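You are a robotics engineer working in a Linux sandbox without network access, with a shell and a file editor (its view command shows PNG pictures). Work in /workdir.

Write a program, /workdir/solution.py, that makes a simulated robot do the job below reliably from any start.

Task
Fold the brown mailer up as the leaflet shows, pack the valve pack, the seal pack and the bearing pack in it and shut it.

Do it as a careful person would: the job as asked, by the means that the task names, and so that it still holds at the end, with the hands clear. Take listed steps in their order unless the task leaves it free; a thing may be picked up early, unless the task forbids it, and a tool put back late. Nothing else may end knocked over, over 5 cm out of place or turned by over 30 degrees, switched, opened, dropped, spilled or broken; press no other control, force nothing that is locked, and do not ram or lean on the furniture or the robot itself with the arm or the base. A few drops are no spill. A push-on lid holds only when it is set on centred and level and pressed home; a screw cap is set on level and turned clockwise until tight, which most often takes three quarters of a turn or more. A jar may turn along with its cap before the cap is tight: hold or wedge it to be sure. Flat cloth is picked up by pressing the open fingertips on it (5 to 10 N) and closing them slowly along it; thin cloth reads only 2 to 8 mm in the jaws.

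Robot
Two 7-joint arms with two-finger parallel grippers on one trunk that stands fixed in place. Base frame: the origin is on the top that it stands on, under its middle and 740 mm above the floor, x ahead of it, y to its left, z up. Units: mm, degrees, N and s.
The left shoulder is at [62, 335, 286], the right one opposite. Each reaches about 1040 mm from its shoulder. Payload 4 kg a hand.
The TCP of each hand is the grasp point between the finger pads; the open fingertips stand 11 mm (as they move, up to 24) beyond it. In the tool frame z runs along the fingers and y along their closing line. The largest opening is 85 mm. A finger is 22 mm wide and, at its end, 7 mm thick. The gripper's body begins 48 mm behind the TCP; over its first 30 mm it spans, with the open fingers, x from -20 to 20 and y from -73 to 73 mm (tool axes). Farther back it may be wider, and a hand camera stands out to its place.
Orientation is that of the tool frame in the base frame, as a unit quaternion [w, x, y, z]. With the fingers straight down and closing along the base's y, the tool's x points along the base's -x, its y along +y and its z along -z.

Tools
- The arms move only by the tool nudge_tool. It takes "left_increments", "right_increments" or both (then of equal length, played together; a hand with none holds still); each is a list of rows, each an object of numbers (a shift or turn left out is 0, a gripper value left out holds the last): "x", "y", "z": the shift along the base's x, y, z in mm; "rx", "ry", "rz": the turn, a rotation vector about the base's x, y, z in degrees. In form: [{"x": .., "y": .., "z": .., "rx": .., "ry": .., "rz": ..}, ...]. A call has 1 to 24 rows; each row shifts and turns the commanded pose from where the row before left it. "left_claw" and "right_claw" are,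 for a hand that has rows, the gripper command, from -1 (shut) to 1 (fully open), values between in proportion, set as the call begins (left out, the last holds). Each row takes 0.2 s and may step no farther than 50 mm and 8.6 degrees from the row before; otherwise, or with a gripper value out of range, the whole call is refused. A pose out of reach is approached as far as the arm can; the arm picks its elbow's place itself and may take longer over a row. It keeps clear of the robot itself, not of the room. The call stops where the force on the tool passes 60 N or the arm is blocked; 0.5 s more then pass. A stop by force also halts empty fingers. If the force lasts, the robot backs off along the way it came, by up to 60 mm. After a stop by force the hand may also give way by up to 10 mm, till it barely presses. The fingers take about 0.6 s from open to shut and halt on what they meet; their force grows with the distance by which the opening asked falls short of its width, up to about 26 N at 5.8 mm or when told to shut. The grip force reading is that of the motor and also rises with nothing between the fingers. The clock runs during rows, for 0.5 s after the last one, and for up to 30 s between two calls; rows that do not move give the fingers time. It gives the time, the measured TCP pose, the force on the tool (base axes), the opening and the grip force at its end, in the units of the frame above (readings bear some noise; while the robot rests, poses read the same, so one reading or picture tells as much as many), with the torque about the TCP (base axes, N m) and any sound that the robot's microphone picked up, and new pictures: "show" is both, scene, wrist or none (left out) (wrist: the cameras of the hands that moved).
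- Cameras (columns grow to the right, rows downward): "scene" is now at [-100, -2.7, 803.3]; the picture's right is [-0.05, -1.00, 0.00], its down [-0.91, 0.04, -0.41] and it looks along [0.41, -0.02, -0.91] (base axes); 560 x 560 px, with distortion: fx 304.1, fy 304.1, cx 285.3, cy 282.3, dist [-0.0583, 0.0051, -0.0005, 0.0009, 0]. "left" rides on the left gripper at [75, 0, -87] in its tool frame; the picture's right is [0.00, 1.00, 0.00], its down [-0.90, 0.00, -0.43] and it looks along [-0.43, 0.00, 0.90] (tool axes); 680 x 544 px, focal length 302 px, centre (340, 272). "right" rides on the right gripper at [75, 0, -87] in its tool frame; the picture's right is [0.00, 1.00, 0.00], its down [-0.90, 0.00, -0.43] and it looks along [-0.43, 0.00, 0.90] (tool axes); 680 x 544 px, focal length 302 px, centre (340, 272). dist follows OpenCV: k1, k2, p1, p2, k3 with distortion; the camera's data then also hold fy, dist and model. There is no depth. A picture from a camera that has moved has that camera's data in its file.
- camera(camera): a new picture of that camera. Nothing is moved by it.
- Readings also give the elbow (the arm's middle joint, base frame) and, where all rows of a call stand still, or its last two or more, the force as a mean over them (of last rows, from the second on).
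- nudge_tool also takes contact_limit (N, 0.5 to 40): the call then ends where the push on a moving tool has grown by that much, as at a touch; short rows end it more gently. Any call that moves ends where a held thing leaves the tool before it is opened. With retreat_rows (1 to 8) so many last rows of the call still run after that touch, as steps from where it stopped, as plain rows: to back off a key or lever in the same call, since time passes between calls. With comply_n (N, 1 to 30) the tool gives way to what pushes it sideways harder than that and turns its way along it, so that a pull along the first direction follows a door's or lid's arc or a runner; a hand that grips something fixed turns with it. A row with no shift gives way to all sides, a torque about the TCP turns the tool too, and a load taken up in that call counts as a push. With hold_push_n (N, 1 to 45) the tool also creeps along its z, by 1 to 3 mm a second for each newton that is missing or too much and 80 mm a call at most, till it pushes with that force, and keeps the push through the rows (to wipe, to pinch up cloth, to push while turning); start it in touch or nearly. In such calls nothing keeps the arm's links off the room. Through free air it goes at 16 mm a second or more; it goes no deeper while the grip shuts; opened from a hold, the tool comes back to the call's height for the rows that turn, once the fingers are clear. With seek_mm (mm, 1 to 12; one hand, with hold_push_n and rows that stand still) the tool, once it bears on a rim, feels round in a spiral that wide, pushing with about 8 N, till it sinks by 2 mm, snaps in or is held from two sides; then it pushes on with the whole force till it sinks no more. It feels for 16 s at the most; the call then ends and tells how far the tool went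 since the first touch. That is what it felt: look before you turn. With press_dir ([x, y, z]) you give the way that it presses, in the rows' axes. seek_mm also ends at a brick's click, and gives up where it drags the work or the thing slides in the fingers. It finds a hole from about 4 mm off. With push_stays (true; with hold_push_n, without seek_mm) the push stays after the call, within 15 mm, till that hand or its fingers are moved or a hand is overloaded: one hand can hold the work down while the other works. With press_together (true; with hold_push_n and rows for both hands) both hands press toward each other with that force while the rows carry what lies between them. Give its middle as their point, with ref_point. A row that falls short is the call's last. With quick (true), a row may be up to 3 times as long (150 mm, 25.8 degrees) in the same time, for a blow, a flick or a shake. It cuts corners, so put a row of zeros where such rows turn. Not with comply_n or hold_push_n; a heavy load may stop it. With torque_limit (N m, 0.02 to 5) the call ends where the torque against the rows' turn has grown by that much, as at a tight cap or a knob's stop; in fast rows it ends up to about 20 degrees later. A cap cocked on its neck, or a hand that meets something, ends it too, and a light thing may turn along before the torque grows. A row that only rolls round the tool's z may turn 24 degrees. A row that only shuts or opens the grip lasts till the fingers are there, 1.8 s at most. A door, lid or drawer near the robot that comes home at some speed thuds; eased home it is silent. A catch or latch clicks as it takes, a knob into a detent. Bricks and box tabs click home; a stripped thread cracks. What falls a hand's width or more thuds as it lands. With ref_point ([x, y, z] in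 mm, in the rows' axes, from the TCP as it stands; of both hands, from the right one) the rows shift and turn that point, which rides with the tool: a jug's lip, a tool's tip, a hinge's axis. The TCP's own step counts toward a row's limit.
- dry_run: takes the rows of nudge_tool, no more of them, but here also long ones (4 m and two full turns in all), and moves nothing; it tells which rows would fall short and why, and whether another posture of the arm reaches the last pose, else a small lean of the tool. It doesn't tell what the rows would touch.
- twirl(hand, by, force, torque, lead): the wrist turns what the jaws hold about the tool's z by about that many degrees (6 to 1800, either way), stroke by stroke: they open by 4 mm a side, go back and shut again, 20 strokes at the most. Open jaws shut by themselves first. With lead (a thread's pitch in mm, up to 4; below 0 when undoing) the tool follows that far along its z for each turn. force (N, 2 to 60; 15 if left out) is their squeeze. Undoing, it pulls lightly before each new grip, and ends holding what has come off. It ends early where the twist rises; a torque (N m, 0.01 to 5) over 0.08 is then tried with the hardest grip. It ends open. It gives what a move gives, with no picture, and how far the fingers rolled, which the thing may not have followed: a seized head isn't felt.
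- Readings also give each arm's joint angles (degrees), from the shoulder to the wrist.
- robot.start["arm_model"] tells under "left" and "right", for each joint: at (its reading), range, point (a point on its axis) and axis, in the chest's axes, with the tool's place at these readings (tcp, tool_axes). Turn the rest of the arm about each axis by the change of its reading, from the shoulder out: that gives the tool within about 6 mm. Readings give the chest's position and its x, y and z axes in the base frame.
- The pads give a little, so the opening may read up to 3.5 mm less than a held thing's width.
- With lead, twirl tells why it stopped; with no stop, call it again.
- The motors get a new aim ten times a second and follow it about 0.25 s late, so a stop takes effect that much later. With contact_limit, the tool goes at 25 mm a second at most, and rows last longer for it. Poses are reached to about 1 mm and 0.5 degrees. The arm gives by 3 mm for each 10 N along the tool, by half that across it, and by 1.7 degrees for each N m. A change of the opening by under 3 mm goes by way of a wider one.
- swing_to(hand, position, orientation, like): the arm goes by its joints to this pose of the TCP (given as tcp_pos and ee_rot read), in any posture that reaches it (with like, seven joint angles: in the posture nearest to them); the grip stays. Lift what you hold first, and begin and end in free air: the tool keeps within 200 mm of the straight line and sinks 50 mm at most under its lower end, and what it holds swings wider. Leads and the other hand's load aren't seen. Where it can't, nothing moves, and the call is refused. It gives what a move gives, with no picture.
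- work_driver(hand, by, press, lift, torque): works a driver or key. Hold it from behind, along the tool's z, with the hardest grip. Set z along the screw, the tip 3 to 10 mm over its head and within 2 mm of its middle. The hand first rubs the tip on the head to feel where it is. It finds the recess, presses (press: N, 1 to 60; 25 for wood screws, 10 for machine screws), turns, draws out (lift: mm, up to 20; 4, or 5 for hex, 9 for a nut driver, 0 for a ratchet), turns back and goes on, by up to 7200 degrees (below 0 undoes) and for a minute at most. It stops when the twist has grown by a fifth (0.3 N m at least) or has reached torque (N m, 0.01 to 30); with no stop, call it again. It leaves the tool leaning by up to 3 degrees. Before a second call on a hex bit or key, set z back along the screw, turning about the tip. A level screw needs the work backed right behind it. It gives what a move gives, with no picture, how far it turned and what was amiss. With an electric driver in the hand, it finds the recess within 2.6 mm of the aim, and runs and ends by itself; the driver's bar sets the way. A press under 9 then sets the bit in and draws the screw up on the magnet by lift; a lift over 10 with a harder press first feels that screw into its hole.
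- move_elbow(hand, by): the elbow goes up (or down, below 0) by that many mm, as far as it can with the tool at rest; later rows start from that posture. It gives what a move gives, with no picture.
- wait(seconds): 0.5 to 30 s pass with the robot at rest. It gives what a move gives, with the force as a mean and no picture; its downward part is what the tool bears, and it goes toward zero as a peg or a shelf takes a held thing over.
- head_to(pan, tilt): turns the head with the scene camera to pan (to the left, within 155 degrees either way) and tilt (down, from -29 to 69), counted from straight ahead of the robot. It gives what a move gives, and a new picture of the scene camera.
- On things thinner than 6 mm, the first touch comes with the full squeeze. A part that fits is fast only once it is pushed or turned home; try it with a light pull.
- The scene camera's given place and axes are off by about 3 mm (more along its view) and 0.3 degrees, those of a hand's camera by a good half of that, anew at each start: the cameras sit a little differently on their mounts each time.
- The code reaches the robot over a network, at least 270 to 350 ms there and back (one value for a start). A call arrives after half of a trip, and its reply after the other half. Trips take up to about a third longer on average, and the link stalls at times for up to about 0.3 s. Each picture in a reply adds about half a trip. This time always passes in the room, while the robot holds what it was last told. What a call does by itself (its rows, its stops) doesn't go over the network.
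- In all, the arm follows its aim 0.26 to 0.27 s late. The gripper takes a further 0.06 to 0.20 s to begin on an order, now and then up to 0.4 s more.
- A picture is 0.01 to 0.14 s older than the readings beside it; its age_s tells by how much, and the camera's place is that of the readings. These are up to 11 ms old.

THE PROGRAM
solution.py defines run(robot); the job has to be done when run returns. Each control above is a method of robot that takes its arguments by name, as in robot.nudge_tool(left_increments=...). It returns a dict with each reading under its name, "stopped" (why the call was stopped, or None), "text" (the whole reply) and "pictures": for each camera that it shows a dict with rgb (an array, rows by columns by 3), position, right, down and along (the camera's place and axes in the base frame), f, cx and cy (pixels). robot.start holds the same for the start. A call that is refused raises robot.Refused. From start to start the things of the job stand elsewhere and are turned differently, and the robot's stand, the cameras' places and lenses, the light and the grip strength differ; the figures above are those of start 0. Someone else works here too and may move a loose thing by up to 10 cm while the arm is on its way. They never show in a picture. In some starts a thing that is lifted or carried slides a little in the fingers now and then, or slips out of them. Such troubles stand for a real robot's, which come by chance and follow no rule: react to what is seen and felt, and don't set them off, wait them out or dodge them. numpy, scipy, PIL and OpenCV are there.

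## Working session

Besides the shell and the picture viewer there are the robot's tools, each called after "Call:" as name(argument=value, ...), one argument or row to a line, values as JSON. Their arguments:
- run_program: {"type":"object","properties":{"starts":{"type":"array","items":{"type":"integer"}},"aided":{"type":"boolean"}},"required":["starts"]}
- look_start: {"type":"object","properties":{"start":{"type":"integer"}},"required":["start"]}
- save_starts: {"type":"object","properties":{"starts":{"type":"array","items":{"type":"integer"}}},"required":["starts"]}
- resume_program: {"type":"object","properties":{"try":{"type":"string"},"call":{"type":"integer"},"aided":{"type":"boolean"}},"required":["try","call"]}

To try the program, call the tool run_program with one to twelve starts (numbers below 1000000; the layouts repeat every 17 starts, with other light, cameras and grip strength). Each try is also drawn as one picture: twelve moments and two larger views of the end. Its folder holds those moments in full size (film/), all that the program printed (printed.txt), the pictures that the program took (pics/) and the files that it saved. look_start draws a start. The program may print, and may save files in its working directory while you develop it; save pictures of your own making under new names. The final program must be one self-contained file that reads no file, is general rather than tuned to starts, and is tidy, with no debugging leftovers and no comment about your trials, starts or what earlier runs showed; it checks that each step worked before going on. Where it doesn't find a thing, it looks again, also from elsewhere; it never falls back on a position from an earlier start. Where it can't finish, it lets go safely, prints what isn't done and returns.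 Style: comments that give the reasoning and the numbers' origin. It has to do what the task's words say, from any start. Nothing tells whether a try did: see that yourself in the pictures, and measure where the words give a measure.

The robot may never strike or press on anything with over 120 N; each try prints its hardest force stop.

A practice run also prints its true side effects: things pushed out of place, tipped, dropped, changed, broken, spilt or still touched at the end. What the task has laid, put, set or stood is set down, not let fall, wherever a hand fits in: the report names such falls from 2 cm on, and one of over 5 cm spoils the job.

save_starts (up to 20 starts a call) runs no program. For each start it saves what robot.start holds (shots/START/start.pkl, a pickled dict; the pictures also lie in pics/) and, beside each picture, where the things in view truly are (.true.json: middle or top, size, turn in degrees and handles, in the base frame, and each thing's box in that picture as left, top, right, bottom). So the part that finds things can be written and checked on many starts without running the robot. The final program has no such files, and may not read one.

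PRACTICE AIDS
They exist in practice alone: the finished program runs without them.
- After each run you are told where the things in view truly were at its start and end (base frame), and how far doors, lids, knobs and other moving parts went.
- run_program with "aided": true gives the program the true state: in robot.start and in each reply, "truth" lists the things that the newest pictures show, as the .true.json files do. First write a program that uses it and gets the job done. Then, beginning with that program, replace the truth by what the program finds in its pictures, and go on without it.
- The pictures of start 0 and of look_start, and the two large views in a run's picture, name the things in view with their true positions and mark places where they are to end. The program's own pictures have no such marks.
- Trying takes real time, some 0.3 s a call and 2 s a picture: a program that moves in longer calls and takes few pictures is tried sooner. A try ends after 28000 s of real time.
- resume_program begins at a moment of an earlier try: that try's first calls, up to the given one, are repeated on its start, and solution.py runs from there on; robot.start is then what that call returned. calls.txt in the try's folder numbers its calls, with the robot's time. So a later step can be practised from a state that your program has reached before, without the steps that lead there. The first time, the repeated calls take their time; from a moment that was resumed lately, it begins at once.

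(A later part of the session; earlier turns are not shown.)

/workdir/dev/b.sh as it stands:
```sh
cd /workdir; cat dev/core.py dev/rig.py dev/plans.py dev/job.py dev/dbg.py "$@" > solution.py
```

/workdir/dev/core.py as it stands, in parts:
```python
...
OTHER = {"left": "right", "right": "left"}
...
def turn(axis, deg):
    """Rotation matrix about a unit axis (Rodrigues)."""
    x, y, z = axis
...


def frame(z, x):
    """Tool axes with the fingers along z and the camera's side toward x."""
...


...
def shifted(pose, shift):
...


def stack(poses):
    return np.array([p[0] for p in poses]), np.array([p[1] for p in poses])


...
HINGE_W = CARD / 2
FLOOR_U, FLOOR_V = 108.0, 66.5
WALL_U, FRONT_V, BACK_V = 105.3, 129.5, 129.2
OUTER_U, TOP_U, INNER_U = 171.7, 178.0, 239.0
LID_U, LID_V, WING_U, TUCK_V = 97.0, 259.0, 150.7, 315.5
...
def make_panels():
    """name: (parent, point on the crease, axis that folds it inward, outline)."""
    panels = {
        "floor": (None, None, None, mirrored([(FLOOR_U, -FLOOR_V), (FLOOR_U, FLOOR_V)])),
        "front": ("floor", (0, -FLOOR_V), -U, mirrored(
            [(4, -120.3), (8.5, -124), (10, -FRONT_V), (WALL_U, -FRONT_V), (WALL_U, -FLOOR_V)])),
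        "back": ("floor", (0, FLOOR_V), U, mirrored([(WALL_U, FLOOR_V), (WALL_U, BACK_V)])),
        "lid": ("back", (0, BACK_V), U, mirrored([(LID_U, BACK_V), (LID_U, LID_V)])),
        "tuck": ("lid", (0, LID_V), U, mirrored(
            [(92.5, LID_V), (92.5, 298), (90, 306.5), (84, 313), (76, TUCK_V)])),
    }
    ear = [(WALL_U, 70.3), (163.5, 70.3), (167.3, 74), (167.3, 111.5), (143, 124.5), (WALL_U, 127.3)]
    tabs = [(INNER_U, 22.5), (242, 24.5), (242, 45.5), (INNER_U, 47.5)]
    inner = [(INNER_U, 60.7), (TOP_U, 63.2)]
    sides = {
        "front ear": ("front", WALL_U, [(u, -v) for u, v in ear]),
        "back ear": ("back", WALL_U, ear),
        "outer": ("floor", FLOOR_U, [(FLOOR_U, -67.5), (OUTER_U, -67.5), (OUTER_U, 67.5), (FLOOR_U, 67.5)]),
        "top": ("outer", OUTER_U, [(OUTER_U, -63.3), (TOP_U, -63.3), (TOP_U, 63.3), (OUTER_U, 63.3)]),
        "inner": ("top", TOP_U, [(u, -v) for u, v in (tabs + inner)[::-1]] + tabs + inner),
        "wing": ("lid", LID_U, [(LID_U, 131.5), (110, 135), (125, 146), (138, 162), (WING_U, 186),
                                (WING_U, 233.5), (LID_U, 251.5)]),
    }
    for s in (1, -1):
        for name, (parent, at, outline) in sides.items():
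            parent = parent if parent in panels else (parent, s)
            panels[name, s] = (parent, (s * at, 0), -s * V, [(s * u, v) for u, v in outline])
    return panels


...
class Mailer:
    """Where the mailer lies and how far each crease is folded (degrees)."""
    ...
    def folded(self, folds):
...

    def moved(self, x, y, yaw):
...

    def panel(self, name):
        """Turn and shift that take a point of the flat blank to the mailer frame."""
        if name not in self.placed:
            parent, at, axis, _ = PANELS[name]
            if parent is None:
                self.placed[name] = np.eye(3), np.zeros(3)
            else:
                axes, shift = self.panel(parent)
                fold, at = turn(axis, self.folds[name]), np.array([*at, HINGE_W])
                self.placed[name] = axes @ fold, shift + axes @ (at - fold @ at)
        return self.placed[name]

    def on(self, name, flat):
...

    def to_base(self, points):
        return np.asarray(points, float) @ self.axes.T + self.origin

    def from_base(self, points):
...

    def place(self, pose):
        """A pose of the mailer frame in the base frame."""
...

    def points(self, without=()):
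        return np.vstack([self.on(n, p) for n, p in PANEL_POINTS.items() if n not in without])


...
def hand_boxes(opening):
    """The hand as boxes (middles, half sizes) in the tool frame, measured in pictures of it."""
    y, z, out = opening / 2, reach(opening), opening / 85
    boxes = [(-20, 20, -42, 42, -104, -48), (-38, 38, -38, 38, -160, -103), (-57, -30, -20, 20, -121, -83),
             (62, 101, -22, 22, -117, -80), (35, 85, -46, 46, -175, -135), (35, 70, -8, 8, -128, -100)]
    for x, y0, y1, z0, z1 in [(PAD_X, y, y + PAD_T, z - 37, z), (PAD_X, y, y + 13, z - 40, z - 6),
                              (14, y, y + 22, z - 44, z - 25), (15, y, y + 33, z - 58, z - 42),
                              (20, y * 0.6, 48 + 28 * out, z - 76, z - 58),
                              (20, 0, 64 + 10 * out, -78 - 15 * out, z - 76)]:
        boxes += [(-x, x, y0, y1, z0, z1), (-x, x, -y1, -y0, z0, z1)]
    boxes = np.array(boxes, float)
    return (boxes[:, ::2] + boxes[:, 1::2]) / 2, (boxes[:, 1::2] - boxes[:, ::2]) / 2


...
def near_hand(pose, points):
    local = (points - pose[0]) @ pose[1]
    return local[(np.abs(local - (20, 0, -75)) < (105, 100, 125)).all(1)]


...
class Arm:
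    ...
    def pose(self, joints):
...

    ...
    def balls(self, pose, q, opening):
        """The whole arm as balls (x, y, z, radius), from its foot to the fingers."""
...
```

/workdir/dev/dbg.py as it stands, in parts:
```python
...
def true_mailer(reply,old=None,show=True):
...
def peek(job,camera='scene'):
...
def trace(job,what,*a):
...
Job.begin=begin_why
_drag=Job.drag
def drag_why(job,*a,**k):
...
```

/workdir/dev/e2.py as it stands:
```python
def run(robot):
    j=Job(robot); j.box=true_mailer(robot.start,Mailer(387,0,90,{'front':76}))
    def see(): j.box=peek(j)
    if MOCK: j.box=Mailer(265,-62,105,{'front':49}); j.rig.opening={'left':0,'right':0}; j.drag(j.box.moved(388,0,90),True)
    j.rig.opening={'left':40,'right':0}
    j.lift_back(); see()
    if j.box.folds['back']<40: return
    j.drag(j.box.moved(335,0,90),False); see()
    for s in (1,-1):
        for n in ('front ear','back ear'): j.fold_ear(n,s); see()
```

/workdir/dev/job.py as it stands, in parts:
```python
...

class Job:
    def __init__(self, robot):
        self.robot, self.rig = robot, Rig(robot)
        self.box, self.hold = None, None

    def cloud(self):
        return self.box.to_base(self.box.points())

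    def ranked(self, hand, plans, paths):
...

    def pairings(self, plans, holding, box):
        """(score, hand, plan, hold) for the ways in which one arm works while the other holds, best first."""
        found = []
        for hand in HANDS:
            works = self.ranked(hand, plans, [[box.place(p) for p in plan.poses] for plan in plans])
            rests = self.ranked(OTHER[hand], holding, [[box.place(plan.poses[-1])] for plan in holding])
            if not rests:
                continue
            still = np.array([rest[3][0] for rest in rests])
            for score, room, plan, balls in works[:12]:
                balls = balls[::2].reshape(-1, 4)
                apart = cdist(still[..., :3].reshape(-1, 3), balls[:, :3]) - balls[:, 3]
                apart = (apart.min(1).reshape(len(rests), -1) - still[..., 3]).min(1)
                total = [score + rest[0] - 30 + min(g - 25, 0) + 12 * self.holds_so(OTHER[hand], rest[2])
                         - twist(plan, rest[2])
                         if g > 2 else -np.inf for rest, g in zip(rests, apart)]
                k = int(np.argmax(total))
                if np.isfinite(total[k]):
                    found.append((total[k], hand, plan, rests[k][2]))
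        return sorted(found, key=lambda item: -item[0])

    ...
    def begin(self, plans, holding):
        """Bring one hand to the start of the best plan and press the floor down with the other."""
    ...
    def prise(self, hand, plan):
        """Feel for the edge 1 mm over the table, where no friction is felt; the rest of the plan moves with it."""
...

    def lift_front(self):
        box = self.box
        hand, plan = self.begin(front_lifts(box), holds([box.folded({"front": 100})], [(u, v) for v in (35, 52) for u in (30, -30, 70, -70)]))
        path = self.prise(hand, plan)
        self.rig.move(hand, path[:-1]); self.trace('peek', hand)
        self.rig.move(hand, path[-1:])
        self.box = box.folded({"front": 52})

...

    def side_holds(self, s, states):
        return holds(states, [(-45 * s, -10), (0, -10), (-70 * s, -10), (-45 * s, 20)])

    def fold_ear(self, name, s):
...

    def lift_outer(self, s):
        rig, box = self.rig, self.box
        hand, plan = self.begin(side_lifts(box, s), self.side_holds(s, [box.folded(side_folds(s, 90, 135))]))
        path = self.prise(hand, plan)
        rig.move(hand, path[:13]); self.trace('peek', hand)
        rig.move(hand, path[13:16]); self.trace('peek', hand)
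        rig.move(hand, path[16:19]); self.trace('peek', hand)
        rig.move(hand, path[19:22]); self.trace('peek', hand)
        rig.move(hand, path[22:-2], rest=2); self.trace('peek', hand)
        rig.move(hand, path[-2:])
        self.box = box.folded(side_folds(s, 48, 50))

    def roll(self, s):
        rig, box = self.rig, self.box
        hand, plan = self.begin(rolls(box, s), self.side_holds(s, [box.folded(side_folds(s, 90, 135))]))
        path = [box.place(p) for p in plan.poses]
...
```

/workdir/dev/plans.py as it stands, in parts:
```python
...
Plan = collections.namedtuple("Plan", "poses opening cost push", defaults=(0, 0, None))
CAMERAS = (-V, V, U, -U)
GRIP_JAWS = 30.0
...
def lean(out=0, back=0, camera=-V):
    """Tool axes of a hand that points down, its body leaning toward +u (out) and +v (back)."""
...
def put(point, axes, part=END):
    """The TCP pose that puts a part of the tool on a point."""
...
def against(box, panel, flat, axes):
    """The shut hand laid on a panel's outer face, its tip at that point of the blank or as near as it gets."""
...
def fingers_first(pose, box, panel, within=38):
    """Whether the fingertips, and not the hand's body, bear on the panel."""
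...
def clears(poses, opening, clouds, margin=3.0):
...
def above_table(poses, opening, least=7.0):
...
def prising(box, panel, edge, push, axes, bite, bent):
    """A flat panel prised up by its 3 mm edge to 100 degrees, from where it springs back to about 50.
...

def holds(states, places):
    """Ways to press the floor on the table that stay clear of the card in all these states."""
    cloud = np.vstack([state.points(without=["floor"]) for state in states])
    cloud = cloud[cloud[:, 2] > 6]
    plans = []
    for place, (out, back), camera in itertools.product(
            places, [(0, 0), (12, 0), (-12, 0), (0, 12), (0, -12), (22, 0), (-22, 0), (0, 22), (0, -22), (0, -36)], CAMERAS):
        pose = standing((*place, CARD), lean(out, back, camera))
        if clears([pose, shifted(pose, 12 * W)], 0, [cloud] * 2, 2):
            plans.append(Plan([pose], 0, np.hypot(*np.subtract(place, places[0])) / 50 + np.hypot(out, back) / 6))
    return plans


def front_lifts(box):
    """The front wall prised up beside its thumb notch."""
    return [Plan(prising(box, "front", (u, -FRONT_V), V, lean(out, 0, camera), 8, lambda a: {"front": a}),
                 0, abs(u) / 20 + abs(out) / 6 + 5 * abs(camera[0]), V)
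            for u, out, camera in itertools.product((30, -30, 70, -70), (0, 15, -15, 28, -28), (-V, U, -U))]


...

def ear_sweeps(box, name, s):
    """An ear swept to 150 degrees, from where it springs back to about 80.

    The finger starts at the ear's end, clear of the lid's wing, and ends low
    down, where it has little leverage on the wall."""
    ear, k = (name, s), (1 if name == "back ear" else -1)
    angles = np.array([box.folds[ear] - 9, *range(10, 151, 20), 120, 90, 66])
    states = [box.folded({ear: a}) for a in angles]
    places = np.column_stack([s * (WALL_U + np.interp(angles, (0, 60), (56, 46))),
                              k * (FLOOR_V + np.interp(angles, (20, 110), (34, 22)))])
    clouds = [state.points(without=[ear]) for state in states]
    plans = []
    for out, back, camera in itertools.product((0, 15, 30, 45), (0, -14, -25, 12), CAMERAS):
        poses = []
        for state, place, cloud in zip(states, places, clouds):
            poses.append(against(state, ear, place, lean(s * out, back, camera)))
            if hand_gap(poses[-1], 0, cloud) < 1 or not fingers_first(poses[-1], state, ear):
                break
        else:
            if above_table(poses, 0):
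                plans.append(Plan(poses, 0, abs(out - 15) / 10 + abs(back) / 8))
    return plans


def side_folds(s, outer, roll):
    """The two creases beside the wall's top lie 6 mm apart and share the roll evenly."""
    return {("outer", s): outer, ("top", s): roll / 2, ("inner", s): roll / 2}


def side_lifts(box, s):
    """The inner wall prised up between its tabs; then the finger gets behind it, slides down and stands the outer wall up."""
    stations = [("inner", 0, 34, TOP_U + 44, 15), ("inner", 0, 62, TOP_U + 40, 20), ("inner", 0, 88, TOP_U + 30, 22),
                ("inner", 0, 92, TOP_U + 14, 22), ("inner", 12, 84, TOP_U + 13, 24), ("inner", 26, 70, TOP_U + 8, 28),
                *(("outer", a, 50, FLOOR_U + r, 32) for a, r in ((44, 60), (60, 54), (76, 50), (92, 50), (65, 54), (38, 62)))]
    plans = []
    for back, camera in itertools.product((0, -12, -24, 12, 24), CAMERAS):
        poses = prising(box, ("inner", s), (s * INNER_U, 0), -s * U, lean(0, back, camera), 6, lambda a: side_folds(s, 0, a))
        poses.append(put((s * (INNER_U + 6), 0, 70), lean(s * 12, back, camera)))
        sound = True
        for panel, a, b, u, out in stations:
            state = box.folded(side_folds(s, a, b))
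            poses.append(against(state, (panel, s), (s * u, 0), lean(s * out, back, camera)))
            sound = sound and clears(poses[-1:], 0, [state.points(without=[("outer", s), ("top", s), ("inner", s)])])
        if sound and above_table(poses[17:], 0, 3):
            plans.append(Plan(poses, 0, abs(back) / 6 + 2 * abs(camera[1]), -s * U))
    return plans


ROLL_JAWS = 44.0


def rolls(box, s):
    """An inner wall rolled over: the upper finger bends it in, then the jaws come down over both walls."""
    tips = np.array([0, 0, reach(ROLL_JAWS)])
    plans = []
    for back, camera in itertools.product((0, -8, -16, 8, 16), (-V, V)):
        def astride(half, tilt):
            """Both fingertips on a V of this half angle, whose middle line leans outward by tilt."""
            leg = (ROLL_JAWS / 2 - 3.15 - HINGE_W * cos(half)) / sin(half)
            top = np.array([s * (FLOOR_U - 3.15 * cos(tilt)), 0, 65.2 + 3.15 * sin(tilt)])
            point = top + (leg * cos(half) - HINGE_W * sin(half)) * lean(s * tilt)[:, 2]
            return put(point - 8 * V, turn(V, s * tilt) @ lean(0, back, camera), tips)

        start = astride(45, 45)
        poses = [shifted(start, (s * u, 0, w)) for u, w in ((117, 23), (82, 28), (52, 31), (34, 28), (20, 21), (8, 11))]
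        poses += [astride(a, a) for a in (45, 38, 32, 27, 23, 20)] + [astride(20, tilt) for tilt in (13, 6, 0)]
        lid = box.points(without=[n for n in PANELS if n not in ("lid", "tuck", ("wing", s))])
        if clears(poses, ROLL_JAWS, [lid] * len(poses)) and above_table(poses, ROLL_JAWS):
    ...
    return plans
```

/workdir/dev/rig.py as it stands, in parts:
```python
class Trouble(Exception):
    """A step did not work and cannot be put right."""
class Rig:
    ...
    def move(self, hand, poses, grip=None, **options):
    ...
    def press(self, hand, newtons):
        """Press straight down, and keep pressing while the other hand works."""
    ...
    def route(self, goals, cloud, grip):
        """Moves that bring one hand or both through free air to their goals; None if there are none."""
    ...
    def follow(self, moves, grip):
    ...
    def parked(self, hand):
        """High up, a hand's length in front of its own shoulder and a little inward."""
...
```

View /workdir/runs/024_start12/film.png

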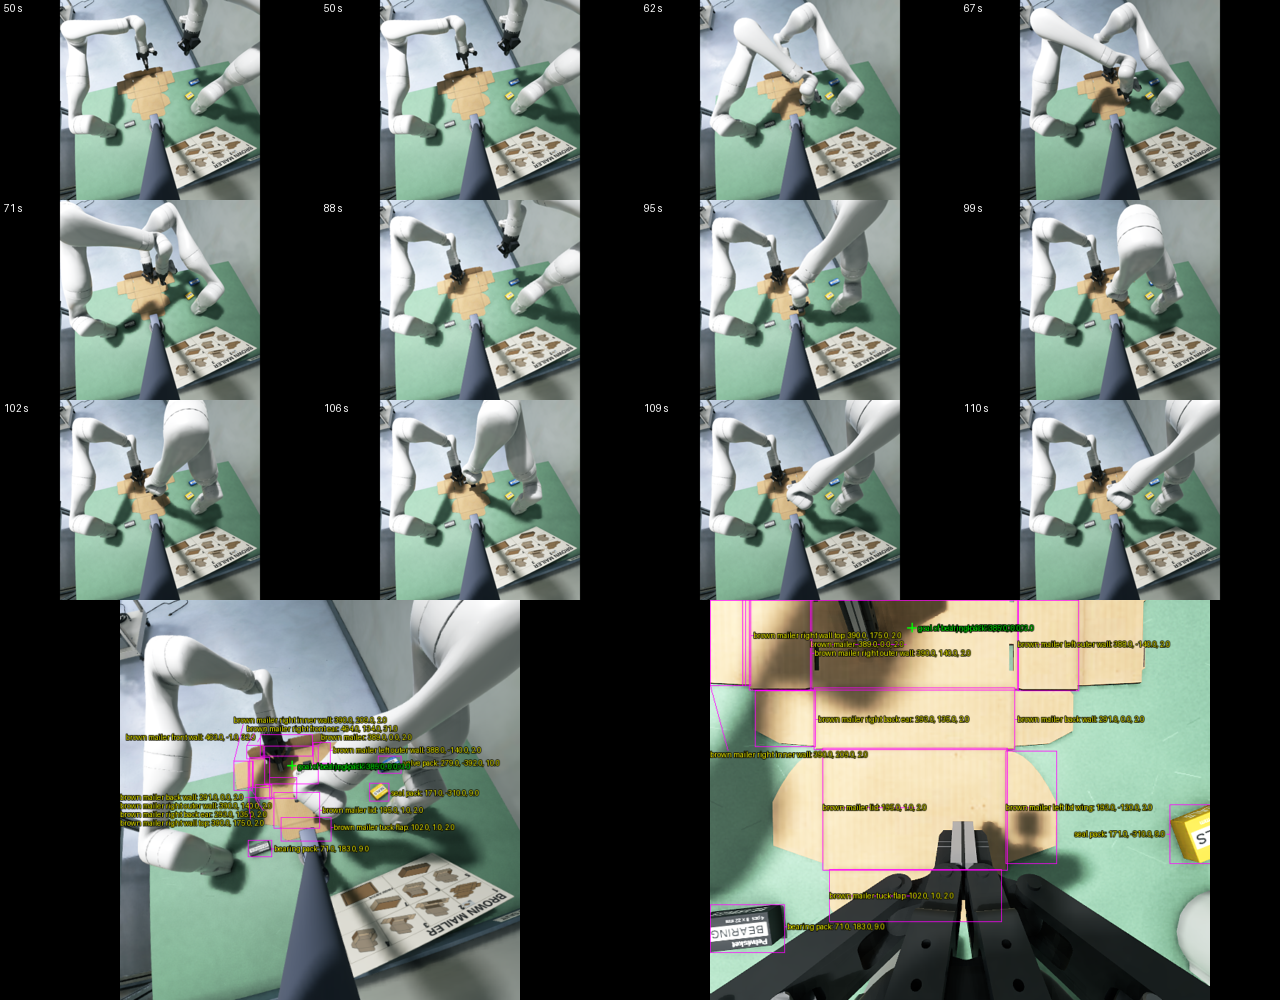

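```bash
cd /workdir
python3 - <<'E'
import re
p='dev/core.py'; s=open(p).read()
s=s.replace('''"floor": (None, None, None, mirrored''','''"floor": (None, (0, FLOOR_V), -U, mirrored''')
s=s.replace('''            if parent is None:
                self.placed[name] = np.eye(3), np.zeros(3)
            else:
                axes, shift = self.panel(parent)
                fold, at = turn(axis, self.folds[name]), np.array([*at, HINGE_W])
                self.placed[name] = axes @ fold, shift + axes @ (at - fold @ at)
''','''            axes, shift = self.panel(parent) if parent else (np.eye(3), np.zeros(3))
            fold, at = turn(axis, self.folds[name]), np.array([*at, HINGE_W])
            self.placed[name] = axes @ fold, shift + axes @ (at - fold @ at)
''')
s=s.replace('''    def to_base(self, points):''','''    def carry(self, name, pose):
        """Where a hand is that grips a panel, given its pose on the flat blank."""
        return self.on(name, pose[0]), self.panel(name)[0] @ pose[1]

    def to_base(self, points):''')
s=s.replace('''"""name: (parent, point on the crease, axis that folds it inward, outline)."""''','''"""name: (parent, point on the crease, axis that folds it inward, outline).

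    The floor's own angle tips the whole mailer about the back wall's crease."""''')
open(p,'w').write(s)

p='dev/plans.py'; s=open(p).read()
a=s.index('def front_lifts'); b=s.index('def ear_sweeps')
s=s[:a]+'''def side_folds(s, outer, roll):
    """The two creases beside the wall's top lie 6 mm apart and share the roll evenly."""
    return {("outer", s): outer, ("top", s): roll / 2, ("inner", s): roll / 2}


# The four panels with a free edge that are short enough to be prised up:
# (way to the edge, its distance from the floor's middle, places along it).
# The places avoid the front wall's thumb notch and the inner walls' tabs.
ENDS = {"front": (-V, FRONT_V, (30, -30, 65, -65)), "tuck": (V, TUCK_V, (0, 35, -35, 60, -60)),
        ("inner", 1): (U, INNER_U, (0,)), ("inner", -1): (-U, INNER_U, (0,))}


def bent(panel, angle):
    return side_folds(panel[1], 0, angle) if panel[0] == "inner" else {panel: angle}


def prisings(box, panel):
    """An end panel prised up, the narrow side of the fingers to its edge."""
    way, far, places = ENDS[panel]
    along = np.cross(way, W)
    plans = []
    for at, tilt, camera in itertools.product(places, (0, 15, -15, 28, -28), (way, -way)):
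        axes = turn(way, tilt) @ frame(-W, camera)
        poses = prising(box, panel, (far * way + at * along)[:2], -way, axes, 8, functools.partial(bent, panel))
        plans.append(Plan(poses, 0, abs(at) / 20 + abs(tilt) / 6, -way))
    return plans


def grips(states, panel):
    """An end panel held between the pads, 33 mm deep, through these states; the first pose is the approach."""
    way, far, places = ENDS[panel]
    along = np.cross(way, W)
    clouds = [state.points(without=[panel]) for state in states]
    plans = []
    for at, tilt, camera in itertools.product(places, (0, 15, -15, 30, -30), (along, -along)):
        grip = put((far - 33) * way + at * along + HINGE_W * W, turn(W, tilt) @ frame(-way, camera))
        poses = [state.carry(panel, grip) for state in states]
        if clears(poses, 0, clouds) and above_table(poses[:1], GRIP_JAWS, 3):
            poses = [states[0].local(state.place(pose)) for state, pose in zip(states, poses)]
            plans.append(Plan([drawn(poses[0], 50), *poses], GRIP_JAWS, abs(at) / 20 + abs(tilt) / 6))
    return plans


'''+s[b:]
a=s.index('def side_folds',s.index('def ear_sweeps')); b=s.index('ROLL_JAWS = 44')
s=s[:a]+s[b:]
s=s.replace('''def holds(states, places):
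    """Ways to press the floor on the table that stay clear of the card in all these states."""
    cloud = np.vstack([state.points(without=["floor"]) for state in states])''','''def holds(states, places):
    """Ways to press the card on the table that stay clear of its raised parts in all these states."""
    cloud = np.vstack([state.points() for state in states])''')
open(p,'w').write(s)

p='dev/core.py'; s=open(p).read()
s=s.replace('''    def points(self, without=()):''','''    def local(self, pose):
        return self.from_base(pose[0]), self.axes.T @ pose[1]

    def points(self, without=()):''')
s=s.replace('''def stack(poses):''','''def drawn(pose, mm):
    """The pose drawn back along the fingers."""
    return pose[0] - mm * pose[1][:, 2], pose[1]


def stack(poses):''')
open(p,'w').write(s)

p='dev/job.py'; s=open(p).read()
a=s.index('    def lift_front'); b=s.index('    def side_holds')
s=s[:a]+'''    def prise_up(self, panel, holding):
        hand, plan = self.begin(prisings(self.box, panel), holding)
        path = self.prise(hand, plan)
        self.rig.move(hand, path[:-1]); self.trace('peek', hand)
        self.rig.move(hand, path[-1:])
        self.box = self.box.folded(bent(panel, 52))

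    def lift_front(self):
        self.prise_up("front", holds([self.box.folded({"front": 100})], [(u, v) for v in (35, 52) for u in (30, -30, 70, -70)]))

    def take(self, hand, plan):
        path = [self.box.place(p) for p in plan.poses]
        self.rig.move(hand, path[1:2])
        self.rig.move(hand, path[1:2], grip=0)
        self.trace('peek', hand)
        self.rig.pressing.add(hand)
        return path[1:]

    def let_go(self, hand):
        self.rig.move(hand, [self.rig.aim[hand]] * 2 + [drawn(self.rig.aim[hand], 45)], grip=GRIP_JAWS)

    def raise_walls(self, roomy, near):
        """With the front wall in hand: to the roomy place, floor tipped over the held lid and laid back, to the near place."""
        rig, box = self.rig, self.box
        there = [box] + [m.folded({"front": 80}) for m in towed(box, roomy)]
        tipping = [roomy.folded({"floor": a, "back": a, "front": 80 - a * 0.82}) for a in (*range(10, 131, 10), 134)]
        back = [roomy.folded({"floor": a, "back": max(a, 76), "front": 80 - a * 0.82}) for a in (120, 105, 90, 76, 62, 48, 36, 24, 12, 0)]
        home = towed(back[-1], near)
        over = [home[-1].folded({"front": a}) for a in (*range(90, 139, 8), 120, 100, 78)]
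        plans = grips(there + tipping + back + home + over, "front")
        cuts = np.cumsum([len(x) for x in (there, tipping, back, home)])
        holding = holds(tipping[-3:], [(u, v) for v in (225, 245, 205) for u in (60, -60, 85, -85, 125, -125) if abs(u) < 90 or v < 230])
        holding = [h._replace(poses=[box.local(roomy.place(p)) for p in h.poses]) for h in holding]
        for _, hand, plan, hold in self.pairings(plans, holding, box, slice(cuts[0], cuts[1] + 5))[:8]:
            moves = rig.route({hand: box.place(plan.poses[0]), OTHER[hand]: rig.parked(OTHER[hand])}, self.cloud(), {hand: plan.opening})
            if moves is not None:
                break
        else:
            raise Trouble("no arm can move the mailer")
        self.trace('begin', _, hand, plan, hold)
        helper, rest = OTHER[hand], box.place(hold.poses[-1])
        rig.follow(moves, {hand: plan.opening, helper: 0})
        there, up, down, home, over = (list(part) for part in split(self.take(hand, plan), cuts))
        rig.move(hand, [shifted(p, W) for p in there[1:]] + there[-1:], step=25); self.trace('peek', hand)
        rig.pressing.add(hand)
        self.box = roomy.folded({"front": 80})
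        rig.follow(rig.route({helper: shifted(rest, 12 * W)}, self.cloud(), {helper: 0}), {helper: 0})
        rig.move(helper, [shifted(rest, W)])
        rig.press(helper, 20)
        rig.move(hand, up[:4]); self.trace('peek', hand)
        rig.move(hand, up[4:9]); self.trace('peek', hand)
        rig.move(hand, up[9:], rest=8); self.trace('peek', hand)
        rig.move(hand, down[:4]); self.trace('peek', hand)
        rig.pressing.add(hand)
        self.box = back[3]
        rig.follow(rig.route({helper: rig.parked(helper)}, self.cloud(), {helper: 0}), {helper: 0}); self.trace('peek', hand)
        rig.move(hand, down[4:7]); self.trace('peek', hand)
        rig.move(hand, down[7:]); self.trace('peek', hand)
        rig.move(hand, [shifted(p, W) for p in home] + over[:-3], step=25, rest=8); self.trace('peek', hand)
        rig.move(hand, over[-3:])
        self.let_go(hand); self.trace('peek', hand)
        self.box = near.folded({"front": 76, "back": 76})

'''+s[b:]
a=s.index('    def lift_outer'); b=s.index('    def roll')
s=s[:a]+'''    def lift_outer(self, s):
        rig, panel = self.rig, ("inner", s)
        holding = self.side_holds(s, [self.box.folded(side_folds(s, 90, 135))])
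        self.prise_up(panel, holding)
        box = self.box
        states = [box] + [box.folded(side_folds(s, a, 52 - max(a - 50, 0) / 2)) for a in (*range(8, 97, 8), 80, 65, 50)]
        hand, plan = self.begin(grips(states, panel), holding)
        path = self.take(hand, plan)
        rig.move(hand, path[1:7]); self.trace('peek', hand)
        rig.move(hand, path[7:-3], rest=3); self.trace('peek', hand)
        rig.move(hand, path[-3:])
        self.let_go(hand); self.trace('peek', hand)
        self.box = box.folded(side_folds(s, 50, 50))

'''+s[b:]
s=s.replace('def pairings(self, plans, holding, box):','def pairings(self, plans, holding, box, part=slice(None)):').replace('balls = balls[::2].reshape(-1, 4)','balls = balls[part][::-2].reshape(-1, 4)')
s=s.replace('''class Job:''','''def towed(box, goal):
    """States on the straight way to the goal's place."""
    a, b = (np.array([m.x, m.y, m.yaw]) for m in (box, goal))
    n = int(max(1, np.ceil(np.hypot(*(b - a)[:2]) / 25), np.ceil(abs(b - a)[2] / 5)))
    return [box.moved(*(a + t * (b - a))) for t in np.linspace(0, 1, n + 1)]


def split(items, cuts):
    return [items[a:b] for a, b in zip((0, *cuts), (*cuts, None))]


class Job:''')
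open(p,'w').write(s)

p='dev/dbg.py'; s=open(p).read()
a=s.index('_drag=Job.drag'); s=s[:a]
open(p,'w').write(s)
open('dev/e2.py','w').write('''def run(robot):
    j=Job(robot); j.box=true_mailer(robot.start,Mailer(387,0,90,{'front':76}))
    def see(): j.box=peek(j)
    j.rig.opening={'left':40,'right':0}
    j.raise_walls(j.box.moved(388,0,90),j.box.moved(335,0,90)); see()
    if j.box.folds['back']<60: return
    for s in (1,-1):
        for n in ('front ear','back ear'): j.fold_ear(n,s); see()
''')
E
sh dev/b.sh dev/e2.py; python3 dev/mock.py 12 2>&1 | grep -v '^ '
```

```text
Traceback (most recent call last):
Trouble: no arm can move the mailer
```

```bash
cd /workdir; python3 dev/t4.py "
box=Mailer(388,0,90,{'front':76}); roomy=box
tipping = [roomy.folded({'floor': a, 'back': a, 'front': 80 - a * 0.82}) for a in (*range(10, 131, 10), 134)]
P=grips([box]+tipping,'front'); print(len(P)); explain(P,box,6)
H=holds(tipping[-3:], [(u, v) for v in (225, 245, 205) for u in (60, -60, 85, -85, 125, -125) if abs(u) < 90 or v < 230]); print(len(H)); explain(H,box,6)
j.box=box
for x in j.pairings(P,H,box)[:5]: print(round(x[0]),x[1],tilt_of(x[2].poses[1]),tilt_of(x[3].poses[-1]))
"
```

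```text
40
left lean(-0,-14,-u)@[ 30. -86.  79.] lean(-0,14,-u)@[ 30. 166. 126.] slack 90@15 post 108@15 room 90@15
left lean(-15,-14,-u)@[ 52. -85.  77.] lean(-15,14,-u)@[ 65. 166. 126.] slack 82@0 post 109@15 room 82@0
left lean(-0,-14,-u)@[-30. -86.  79.] lean(-0,14,-u)@[-30. 166. 126.] slack 80@0 post 108@15 room 80@0
left lean(-0,-14,-u)@[ 65. -86.  79.] lean(-0,14,-u)@[ 65. 166. 126.] slack 72@15 post 117@15 room 72@15
left lean(-15,-14,-u)@[ 17. -85.  77.] lean(-15,14,-u)@[ 30. 166. 126.] slack 69@0 post 104@15 room 69@0
left lean(-0,-14,-u)@[-65. -86.  79.] lean(-0,14,-u)@[-65. 166. 126.] slack 67@0 post 110@15 room 67@0
right lean(-0,-14,+u)@[-30. -86.  79.] lean(-0,14,+u)@[-30. 166. 126.] slack 90@15 post 108@15 room 90@15
right lean(15,-14,+u)@[-52. -85.  77.] lean(15,14,+u)@[-65. 166. 126.] slack 81@0 post 109@15 room 81@0
right lean(-0,-14,+u)@[ 30. -86.  79.] lean(-0,14,+u)@[ 30. 166. 126.] slack 80@0 post 108@15 room 80@0
right lean(-0,-14,+u)@[-65. -86.  79.] lean(-0,14,+u)@[-65. 166. 126.] slack 72@15 post 117@15 room 72@15
right lean(15,-14,+u)@[-17. -85.  77.] lean(15,14,+u)@[-30. 166. 126.] slack 68@0 post 104@15 room 68@0
right lean(-0,-14,+u)@[ 65. -86.  79.] lean(-0,14,+u)@[ 65. 166. 126.] slack 67@0 post 110@15 room 67@0
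148
left lean(-22,-0,-u)@[-85. 245.   7.] lean(-22,-0,-u)@[-85. 245.   7.] slack 120@0 post 73@0 room 73@0
left lean(-22,-0,+v)@[-85. 245.   6.] lean(-22,-0,+v)@[-85. 245.   6.] slack 118@0 post 65@0 room 65@0
left lean(-0,12,+v)@[-125.  205.    5.] lean(-0,12,+v)@[-125.  205.    5.] slack 77@0 post 65@0 room 65@0
left lean(-12,-0,-u)@[-85. 245.   5.] lean(-12,-0,-u)@[-85. 245.   5.] slack 124@0 post 61@0 room 61@0
left lean(-0,12,-u)@[-125.  225.    5.] lean(-0,12,-u)@[-125.  225.    5.] slack 78@0 post 60@0 room 60@0
left lean(-0,12,+v)@[-125.  225.    5.] lean(-0,12,+v)@[-125.  225.    5.] slack 78@0 post 57@0 room 57@0
right lean(22,-0,+u)@[ 85. 245.   7.] lean(22,-0,+u)@[ 85. 245.   7.] slack 120@0 post 73@0 room 73@0
right lean(22,-0,+v)@[ 85. 245.   6.] lean(22,-0,+v)@[ 85. 245.   6.] slack 118@0 post 65@0 room 65@0
right lean(-0,12,+v)@[125. 205.   5.] lean(-0,12,+v)@[125. 205.   5.] slack 77@0 post 65@0 room 65@0
right lean(12,-0,+u)@[ 85. 245.   5.] lean(12,-0,+u)@[ 85. 245.   5.] slack 124@0 post 61@0 room 61@0
right lean(-0,12,+u)@[125. 225.   5.] lean(-0,12,+u)@[125. 225.   5.] slack 78@0 post 60@0 room 60@0
right lean(-0,12,+v)@[125. 225.   5.] lean(-0,12,+v)@[125. 225.   5.] slack 78@0 post 57@0 room 57@0
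10 right lean(-0,-14,+u)@[-65. -74.  31.] lean(-0,22,+u)@[ 60. 205.   6.]
8 right lean(-0,-14,+u)@[-30. -74.  31.] lean(-0,22,+u)@[ 60. 225.   6.]
8 left lean(-0,-14,-u)@[ 65. -74.  31.] lean(-0,22,-u)@[-60. 205.   6.]
5 left lean(-0,-14,-u)@[ 30. -74.  31.] lean(-0,22,-u)@[-60. 225.   6.]
3 right lean(15,-14,+u)@[-65. -74.  31.] lean(-0,22,+u)@[ 60. 225.   6.]
```

```bash
cd /workdir; python3 dev/t4.py "
box=Mailer(388,0,90,{'front':76}); roomy=box; near=box.moved(335,0,90)
tipping = [roomy.folded({'floor': a, 'back': a, 'front': 80 - a * 0.82}) for a in (*range(10, 131, 10), 134)]
back = [roomy.folded({'floor': a, 'back': max(a, 76), 'front': 80 - a * 0.82}) for a in (120, 105, 90, 76, 62, 48, 36, 24, 12, 0)]
home = towed(back[-1], near)
over = [home[-1].folded({'front': a}) for a in (*range(90, 139, 8), 120, 100, 78)]
for S in (back,home,over): print(len(grips([box]+S,'front')))
P=grips([box]+tipping+back+home+over,'front'); print(len(P)); explain(P,box,3)
" 2>&1 | tail -12; python3 dev/mock.py 12 2>&1 | tail; grep -n "true_mailer" solution.py
```

```text
40
40
0
0
Traceback (most recent call last):
  File "/workdir/dev/mock.py", line 59, in <module>
    m=Mock(int(n),ns); t=time.time(); ns['run'](m); print('start',n,'sim',round(m.t),'calls',m.calls,'pics',m.pics,'cpu',round(time.time()-t,1))
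                                      ~~~~~~~~~^^^
  File "solution.py", line 974, in run
    j.raise_walls(j.box.moved(388,0,90),j.box.moved(335,0,90)); see()
    ~~~~~~~~~~~~~^^^^^^^^^^^^^^^^^^^^^^^^^^^^^^^^^^^^^^^^^^^^^
  File "solution.py", line 861, in raise_walls
    raise Trouble("no arm can move the mailer")
Trouble: no arm can move the mailer
932:def true_mailer(reply,old=None,show=True):
943:    return true_mailer(job.robot.camera(camera=camera),job.box)
971:    j=Job(robot); j.box=true_mailer(robot.start,Mailer(387,0,90,{'front':76}))
```

```bash
cd /workdir; python3 - <<'E'
p='dev/core.py'; s=open(p).read()
s=s.replace('''(35, 70, -8, 8, -128, -100)]''','''(35, 70, -8, 8, -128, -100),
             (-43, 43, -43, 43, -330, -160)]''')
s=s.replace('''local - (20, 0, -75)) < (105, 100, 125)''','''local - (20, 0, -150)) < (105, 100, 200)''')
open(p,'w').write(s)
p='dev/plans.py'; s=open(p).read()
s=s.replace('(0, 15, -15, 30, -30), (along, -along)','(0, 15, -15, 28, -28, 40, -40), (along, -along)')
open(p,'w').write(s)
E
python3 dev/t4.py "
box=Mailer(388,0,90,{'front':76}); roomy=box; near=box.moved(335,0,90)
tipping = [roomy.folded({'floor': a, 'back': a, 'front': 80 - a * 0.82}) for a in (*range(10, 131, 10), 134)]
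back = [roomy.folded({'floor': a, 'back': max(a, 76), 'front': 80 - a * 0.82}) for a in (120, 105, 90, 76, 62, 48, 36, 24, 12, 0)]
home = towed(back[-1], near)
over = [home[-1].folded({'front': a}) for a in (*range(90, 139, 8), 120, 100, 78)]
for S in (back,home,over): print(len(grips([box]+S,'front')))
P=grips([box]+tipping+back+home+over,'front'); print(len(P)); explain(P,box,5)
print(len(grips([box.folded({'front':50})]+over,'front')))
H=holds(tipping[-3:], [(u, v) for v in (225, 245, 205) for u in (60, -60, 85, -85, 125, -125) if abs(u) < 90 or v < 230])
j.box=box
for x in j.pairings(P,H,box,slice(0,20))[:5]: print(round(x[0]),x[1],tilt_of(x[2].poses[1]),tilt_of(x[3].poses[-1]))
" 2>&1 | tail -22
```

```text
50
50
0
0
0
```

```bash
cd /workdir; python3 dev/t4.py "
for top in (138,130):
 for at,tilt in ((65,40),(65,50),(85,40),(85,50),(85,58)):
  for cam in (U,-U):
    st=Mailer(0,0,0,{'front':top,'back':76})
    grip=put((FRONT_V-33)*-V+at*U+HINGE_W*W, turn(W,tilt)@frame(V,cam)); p=st.carry('front',grip)
    print(top,at,tilt,tilt_of(p),{short(n):round(g) for n in PANELS if (g:=hand_gap(p,0,st.on(n,PANEL_POINTS[n])))<10})
"
```

```text
138 65 40 lean(51,35,+u)@[ 65. -44.  22.] {'floor': 10, 'front': 0, 'fe+': 0, 'be+': 8, 'o+': 3, 'w+': 0}
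138 65 40 lean(51,35,-u)@[ 65. -44.  22.] {'floor': 10, 'front': 0, 'lid': 1, 'fe+': 0, 'be+': 8, 'o+': 3, 'w+': -19}
138 65 50 lean(61,29,+u)@[ 65. -44.  22.] {'floor': 6, 'front': 0, 'fe+': 0, 'o+': -1, 'i+': 0}
138 65 50 lean(61,29,-u)@[ 65. -44.  22.] {'floor': 6, 'front': 0, 'lid': 5, 'fe+': 0, 'o+': -1, 'w+': -11}
138 85 40 lean(51,35,+u)@[ 85. -44.  22.] {'floor': 10, 'front': 0, 'fe+': 0, 'be+': 8, 'o+': 3}
138 85 40 lean(51,35,-u)@[ 85. -44.  22.] {'floor': 10, 'front': 0, 'lid': -1, 'fe+': 0, 'be+': 8, 'o+': 3, 'w+': -18}
138 85 50 lean(61,29,+u)@[ 85. -44.  22.] {'floor': 9, 'front': 0, 'fe+': 0, 'o+': -1, 't+': 4, 'i+': 0}
138 85 50 lean(61,29,-u)@[ 85. -44.  22.] {'floor': 9, 'front': 0, 'fe+': 0, 'o+': -1, 't+': 4, 'i+': 6, 'w+': 2}
138 85 58 lean(67,23,-v)@[ 85. -44.  22.] {'floor': 7, 'front': 0, 'fe+': 0, 'o+': -4, 't+': -3, 'i+': -7}
138 85 58 lean(67,23,+v)@[ 85. -44.  22.] {'floor': 7, 'front': 0, 'fe+': 0, 'o+': -4, 't+': -3, 'i+': -3, 'w+': 6}
130 65 40 lean(48,29,+u)@[ 65. -47.  24.] {'front': 0, 'fe+': 0, 'w+': 3}
130 65 40 lean(48,29,-u)@[ 65. -47.  24.] {'front': 0, 'lid': 5, 'fe+': 0, 'w+': -8}
130 65 50 lean(57,24,+u)@[ 65. -47.  24.] {'front': 0, 'fe+': 0, 'o+': 8, 'i+': 4}
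130 65 50 lean(57,24,-u)@[ 65. -47.  24.] {'front': 0, 'fe+': 0, 'o+': 8, 'w+': -2}
130 85 40 lean(48,29,+u)@[ 85. -47.  24.] {'front': 0, 'fe+': 0}
130 85 40 lean(48,29,-u)@[ 85. -47.  24.] {'front': 0, 'fe+': 0, 'w+': -9}
130 85 50 lean(57,24,+u)@[ 85. -47.  24.] {'front': 0, 'fe+': 0, 'o+': 8, 'i+': 4}
130 85 50 lean(57,24,-u)@[ 85. -47.  24.] {'front': 0, 'fe+': 0, 'o+': 8, 'w+': 4}
130 85 58 lean(64,20,-v)@[ 85. -47.  24.] {'front': 0, 'fe+': 0, 'o+': 3, 't+': 6, 'i+': -6}
130 85 58 lean(64,20,+v)@[ 85. -47.  24.] {'front': 0, 'fe+': 0, 'o+': 3, 't+': 6, 'i+': 8}
```

```bash
cd /workdir; python3 - <<'E'
p='dev/plans.py'; s=open(p).read()
s=s.replace('(0, 15, -15, 28, -28, 40, -40), (along, -along)','(0, 15, -15, 30, -30), (along, -along)')
s=s.replace('''def ear_sweeps''','''def wall_pushes(box, name):
    """A long wall pushed from outside to 138 degrees, from where it springs back to about 78."""
    k = 1 if name == "back" else -1
    angles = (box.folds[name] - 16, *range(66, 139, 12), 110, 85, 58)
    states = [box.folded({name: a}) for a in angles]
    plans = []
    for u, out, away, camera in itertools.product((35, -35, 70, -70), (0, 14, -14, 28, -28), (10, 24), CAMERAS):
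        poses = [against(state, name, (u, k * (FLOOR_V + 47)), lean(out, k * away, camera)) for state in states]
        if above_table(poses, 0) and fingers_first(poses[0], states[0], name):
            plans.append(Plan(poses, 0, abs(out) / 6 + abs(u) / 25 + 2 * abs(camera[0])))
    return plans


def ear_sweeps''')
open(p,'w').write(s)
p='dev/job.py'; s=open(p).read()
s=s.replace("(*range(90, 139, 8), 120, 100, 78)]","(88, 96, 104, 112, 96, 78, 60)]")
s=s.replace('''near.folded({"front": 76, "back": 76})

''','''near.folded({"front": 58, "back": 76})

    def overfold(self, name):
        rig, box = self.rig, self.box
        k = 1 if name == "back" else -1
        hand, plan = self.begin(wall_pushes(box, name), holds([box.folded({name: 138})], [(u, -k * v) for v in (15, 30) for u in (45, -45, 75, -75)]))
        path = [box.place(p) for p in plan.poses]
        rig.move(hand, path[1:-3], rest=8); self.trace('peek', hand)
        rig.move(hand, path[-3:])
        self.box = box.folded({name: 78})

''')
open(p,'w').write(s)
open('dev/e2.py','w').write('''def run(robot):
    j=Job(robot); j.box=true_mailer(robot.start,Mailer(387,0,90,{'front':76}))
    def see(): j.box=peek(j)
    j.rig.opening={'left':40,'right':0}
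    j.raise_walls(j.box.moved(388,0,90),j.box.moved(335,0,90)); see()
    if j.box.folds['back']<60: return
    j.overfold('front'); see()
    for s in (1,-1):
        for n in ('front ear','back ear'): j.fold_ear(n,s); see()
''')
E
sh dev/b.sh dev/e2.py; python3 dev/mock.py 12 2>&1 | grep -v '^ '
```

```text
begin t=0 10 right lean(-0,-14,+u)@[-65. -86.  79.] hold lean(-0,22,+u)@[ 60. 204.   6.]
begin t=65 25 left lean(-0,-24,-v)@[ -35. -115.   18.] hold lean(-0,-0,+u)@[75. 15.  3.]
begin t=77 28 left lean(15,-0,+u)@[ 158. -100.   29.] hold lean(-0,-0,+u)@[-70. -10.   3.]
begin t=90 35 left lean(32,-21,+v)@[156. 114.  25.] hold lean(-0,-0,+u)@[-70. -10.   3.]
begin t=101 28 right lean(-15,-0,-v)@[-158.  -98.   30.] hold lean(-0,-0,+u)@[ 70. -10.   3.]
begin t=114 36 right lean(-32,-21,-v)@[-156.  114.   25.] hold lean(-0,-0,+u)@[ 70. -10.   3.]
start 12 sim 122 calls 49 pics 6 cpu 19.1
```

Call:
resume_program(
  try="019_start12",
  call=23,
  aided=true,
)

```text
start 12: the program crashed; ended at 123 s after 33 calls; force stops 0; side effects: none; picture: runs/025_start12/film.png
truly, at the start (base frame, mm): brown mailer middle [265.0, -62.0, 2.0], turned 105.0 degrees; valve pack middle [279.0, -392.0, 10.0], turned 102.0 degrees; brown mailer inside top [262.0, -63.0, 3.0], turned 105.0 degrees; seal pack middle [171.0, -310.0, 9.0], turned 112.0 degrees; bearing pack middle [71.0, 183.0, 9.0], turned 96.0 degrees; brown mailer left inner wall middle [320.0, -264.0, 2.0], turned to 0.0 degrees (shut 90.0, open 0.0); brown mailer front wall middle [360.0, -36.0, 2.0], turned to 0.0 degrees (shut 90.0, open 0.0); brown mailer left front ear middle [394.0, -167.0, 2.0], turned to -0.0 degrees (shut 90.0, open 0.0); brown mailer left wall top middle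 [311.0, -231.0, 2.0], turned to 0.0 degrees (shut 90.0, open 0.0); brown mailer left outer wall middle [302.0, -197.0, 2.0], turned to 0.0 degrees (shut 90.0, open 0.0); brown mailer right front ear middle [324.0, 93.0, 2.0], turned to -0.0 degrees (shut 90.0, open 0.0); brown mailer left back ear middle [207.0, -217.0, 2.0], turned to 0.0 degrees (shut 90.0, open 0.0)
truly, at the end (base frame, mm): brown mailer middle [335.0, -1.0, 2.0], turned 90.0 degrees; valve pack middle [279.0, -392.0, 10.0], turned 102.0 degrees; brown mailer inside top [331.0, -1.0, 3.0], turned 90.0 degrees; seal pack middle [171.0, -310.0, 9.0], turned 112.0 degrees; bearing pack middle [71.0, 183.0, 9.0], turned 96.0 degrees; brown mailer front wall middle [421.0, -1.0, 25.0], turned to 49.5 degrees (shut 90.0, open 0.0); brown mailer left front ear middle [421.0, -136.0, 24.0], turned to -1.0 degrees (shut 90.0, open 0.0); brown mailer left outer wall middle [334.0, -141.0, 2.0], turned to 0.2 degrees (shut 90.0, open 0.0); brown mailer left wall top middle [334.0, -176.0, 2.0], turned to -0.0 degrees (shut 90.0, open 0.0); brown mailer left inner wall middle [334.0, -210.0, 2.0], turned to -0.0 degrees (shut 90.0, open 0.0); brown mailer right front ear middle [422.0, 134.0, 24.0], turned to -1.0 degrees (shut 90.0, open 0.0); brown mailer back wall middle [252.0, -1.0, 29.0], turned to 60.2 degrees (shut 90.0, open 0.0); brown mailer left back ear middle [253.0, -136.0, 28.0], turned to 0.1 degrees (shut 90.0, open 0.0); brown mailer left lid wing middle [208.0, -121.0, 116.0], turned to 0.4 degrees (shut 90.0, open 0.0); brown mailer right outer wall middle [335.0, 139.0, 2.0], turned to 0.0 degrees (shut 90.0, open 0.0); brown mailer lid middle [209.0, -1.0, 115.0], turned to 4.2 degrees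 (shut 90.0, open 0.0)
truly, parts that move: brown mailer left inner wall turns from 90 (shut) to 0 (open) degrees: 0 at the start, 0 to 0 on the way, -0 at the end; brown mailer front wall turns from 90 (shut) to 0 (open) degrees: 0 at the start, -28.7 to 111.6 on the way, 49.5 at the end; brown mailer left front ear turns from 90 (shut) to 0 (open) degrees: -0 at the start, -1 to -0 on the way, -1 at the end; brown mailer left wall top turns from 90 (shut) to 0 (open) degrees: 0 at the start, 0 to 0 on the way, -0 at the end; brown mailer left outer wall turns from 90 (shut) to 0 (open) degrees: 0 at the start, 0 to 0.3 on the way, 0.2 at the end; brown mailer right front ear turns from 90 (shut) to 0 (open) degrees: -0 at the start, -1 to -0 on the way, -1 at the end; brown mailer left back ear turns from 90 (shut) to 0 (open) degrees: 0 at the start, 0 to 0.5 on the way, 0.1 at the end; brown mailer back wall turns from 90 (shut) to 0 (open) degrees: -0.4 at the start, -0.4 to 132.1 on the way, 60.2 at the end
   T X=388 Y=1 fe+=-1 fe-=-1 front=76 yaw=90
begin t=50 14 right lean(-0,-14,+u)@[-65. -86.  79.] hold lean(-0,22,+u)@[ 59. 205.   6.]
  [-65. -73.  31.] F [ 0.3 -0.2 -0.1] w 3.0   T X=387
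  [-66. -71.  32.] F [-0.9 -0.5 -0.2] w 3.0   T X=388 Y=0 front=80
  [-66. -43. 121.] F [-0.2 -8.5  2. ] w 3.0   T X=374 Y=-1 back=13 front=58 lid=19 tilt=32 yaw=89
  [-66.  69. 168.] F [-0.8 -2.3  3.8] w 3.1   T X=322 back=86 front=9 lid=3 tilt=88
  [-64. 167. 129.] F [3.  0.7 2.9] w 3.1   T X=275 Y=0 back=132 front=-29 lid=1 tilt=133
  [-66.  38. 161.] F [-2.4 -0.4 -0.7] w 3.1   T X=338 Y=-1 back=74 front=18 tilt=75
  [-66.  37. 161.] F [0.5 0.6 0.1] w 2.7   T X=337 lid=2 yaw=90
  [-65. -41. 111.] F [ 0.7 -0.6  0.8] w 2.7   T X=375 Y=0 back=57 front=50 tilt=36
  [-66. -71.  32.] F [ 0.3 -0.8  1.8] w 2.7   T X=387 Y=-1 front=79 tilt=0
  [-66.  -1.  31.] F [ 0.1  0.1 -0.4] w 2.7   T X=334 back=59 front=112 lid=4
  [-66. -50.  69.] F [ 0.1  0.7 -0.6] w 30.2   T X=335 back=60 front=50
   T 
WHY the arms find no way to work together plans 0 holds 171 ranked {'left': (0, 169), 'right': (0, 169)} pairs 0
WHY left lean(-0,-0,-v)@[271.  14. 299.] [121.  278.7  25.  298.5] can leave True
WHY right lean(-0,-30,+u)@[ -64. -104.   66.] [ 87.2 278.7  14.   55.9] can leave True
Traceback (most recent call last):
  File "solution.py", line 999, in run
    j.overfold('front'); see()
    ~~~~~~~~~~^^^^^^^^^
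  File "solution.py", line 903, in overfold
    hand, plan = self.begin(wall_pushes(box, name), holds([box.folded({name: 138})], [(u, -k * v) for v in (15, 30) for u in (45, -45, 75, -75)]))
                 ~~~~~~~~~~^^^^^^^^^^^^^^^^^^^^^^^^^^^^^^^^^^^^^^^^^^^^^^^^^^^^^^^^^^^^^^^^^^^^^^^^^^^^^^^^^^^^^^^^^^^^^^^^^^^^^^^^^^^^^^^^^^^^^^^
  File "solution.py", line 985, in begin_why
    try: return _begin(job,plans,holding,*a,**k)
                ~~~~~~^^^^^^^^^^^^^^^^^^^^^^^^^^
  File "solution.py", line 813, in begin
    raise Trouble("the arms find no way to work together")
<run_path>.Trouble: the arms find no way to work together
```

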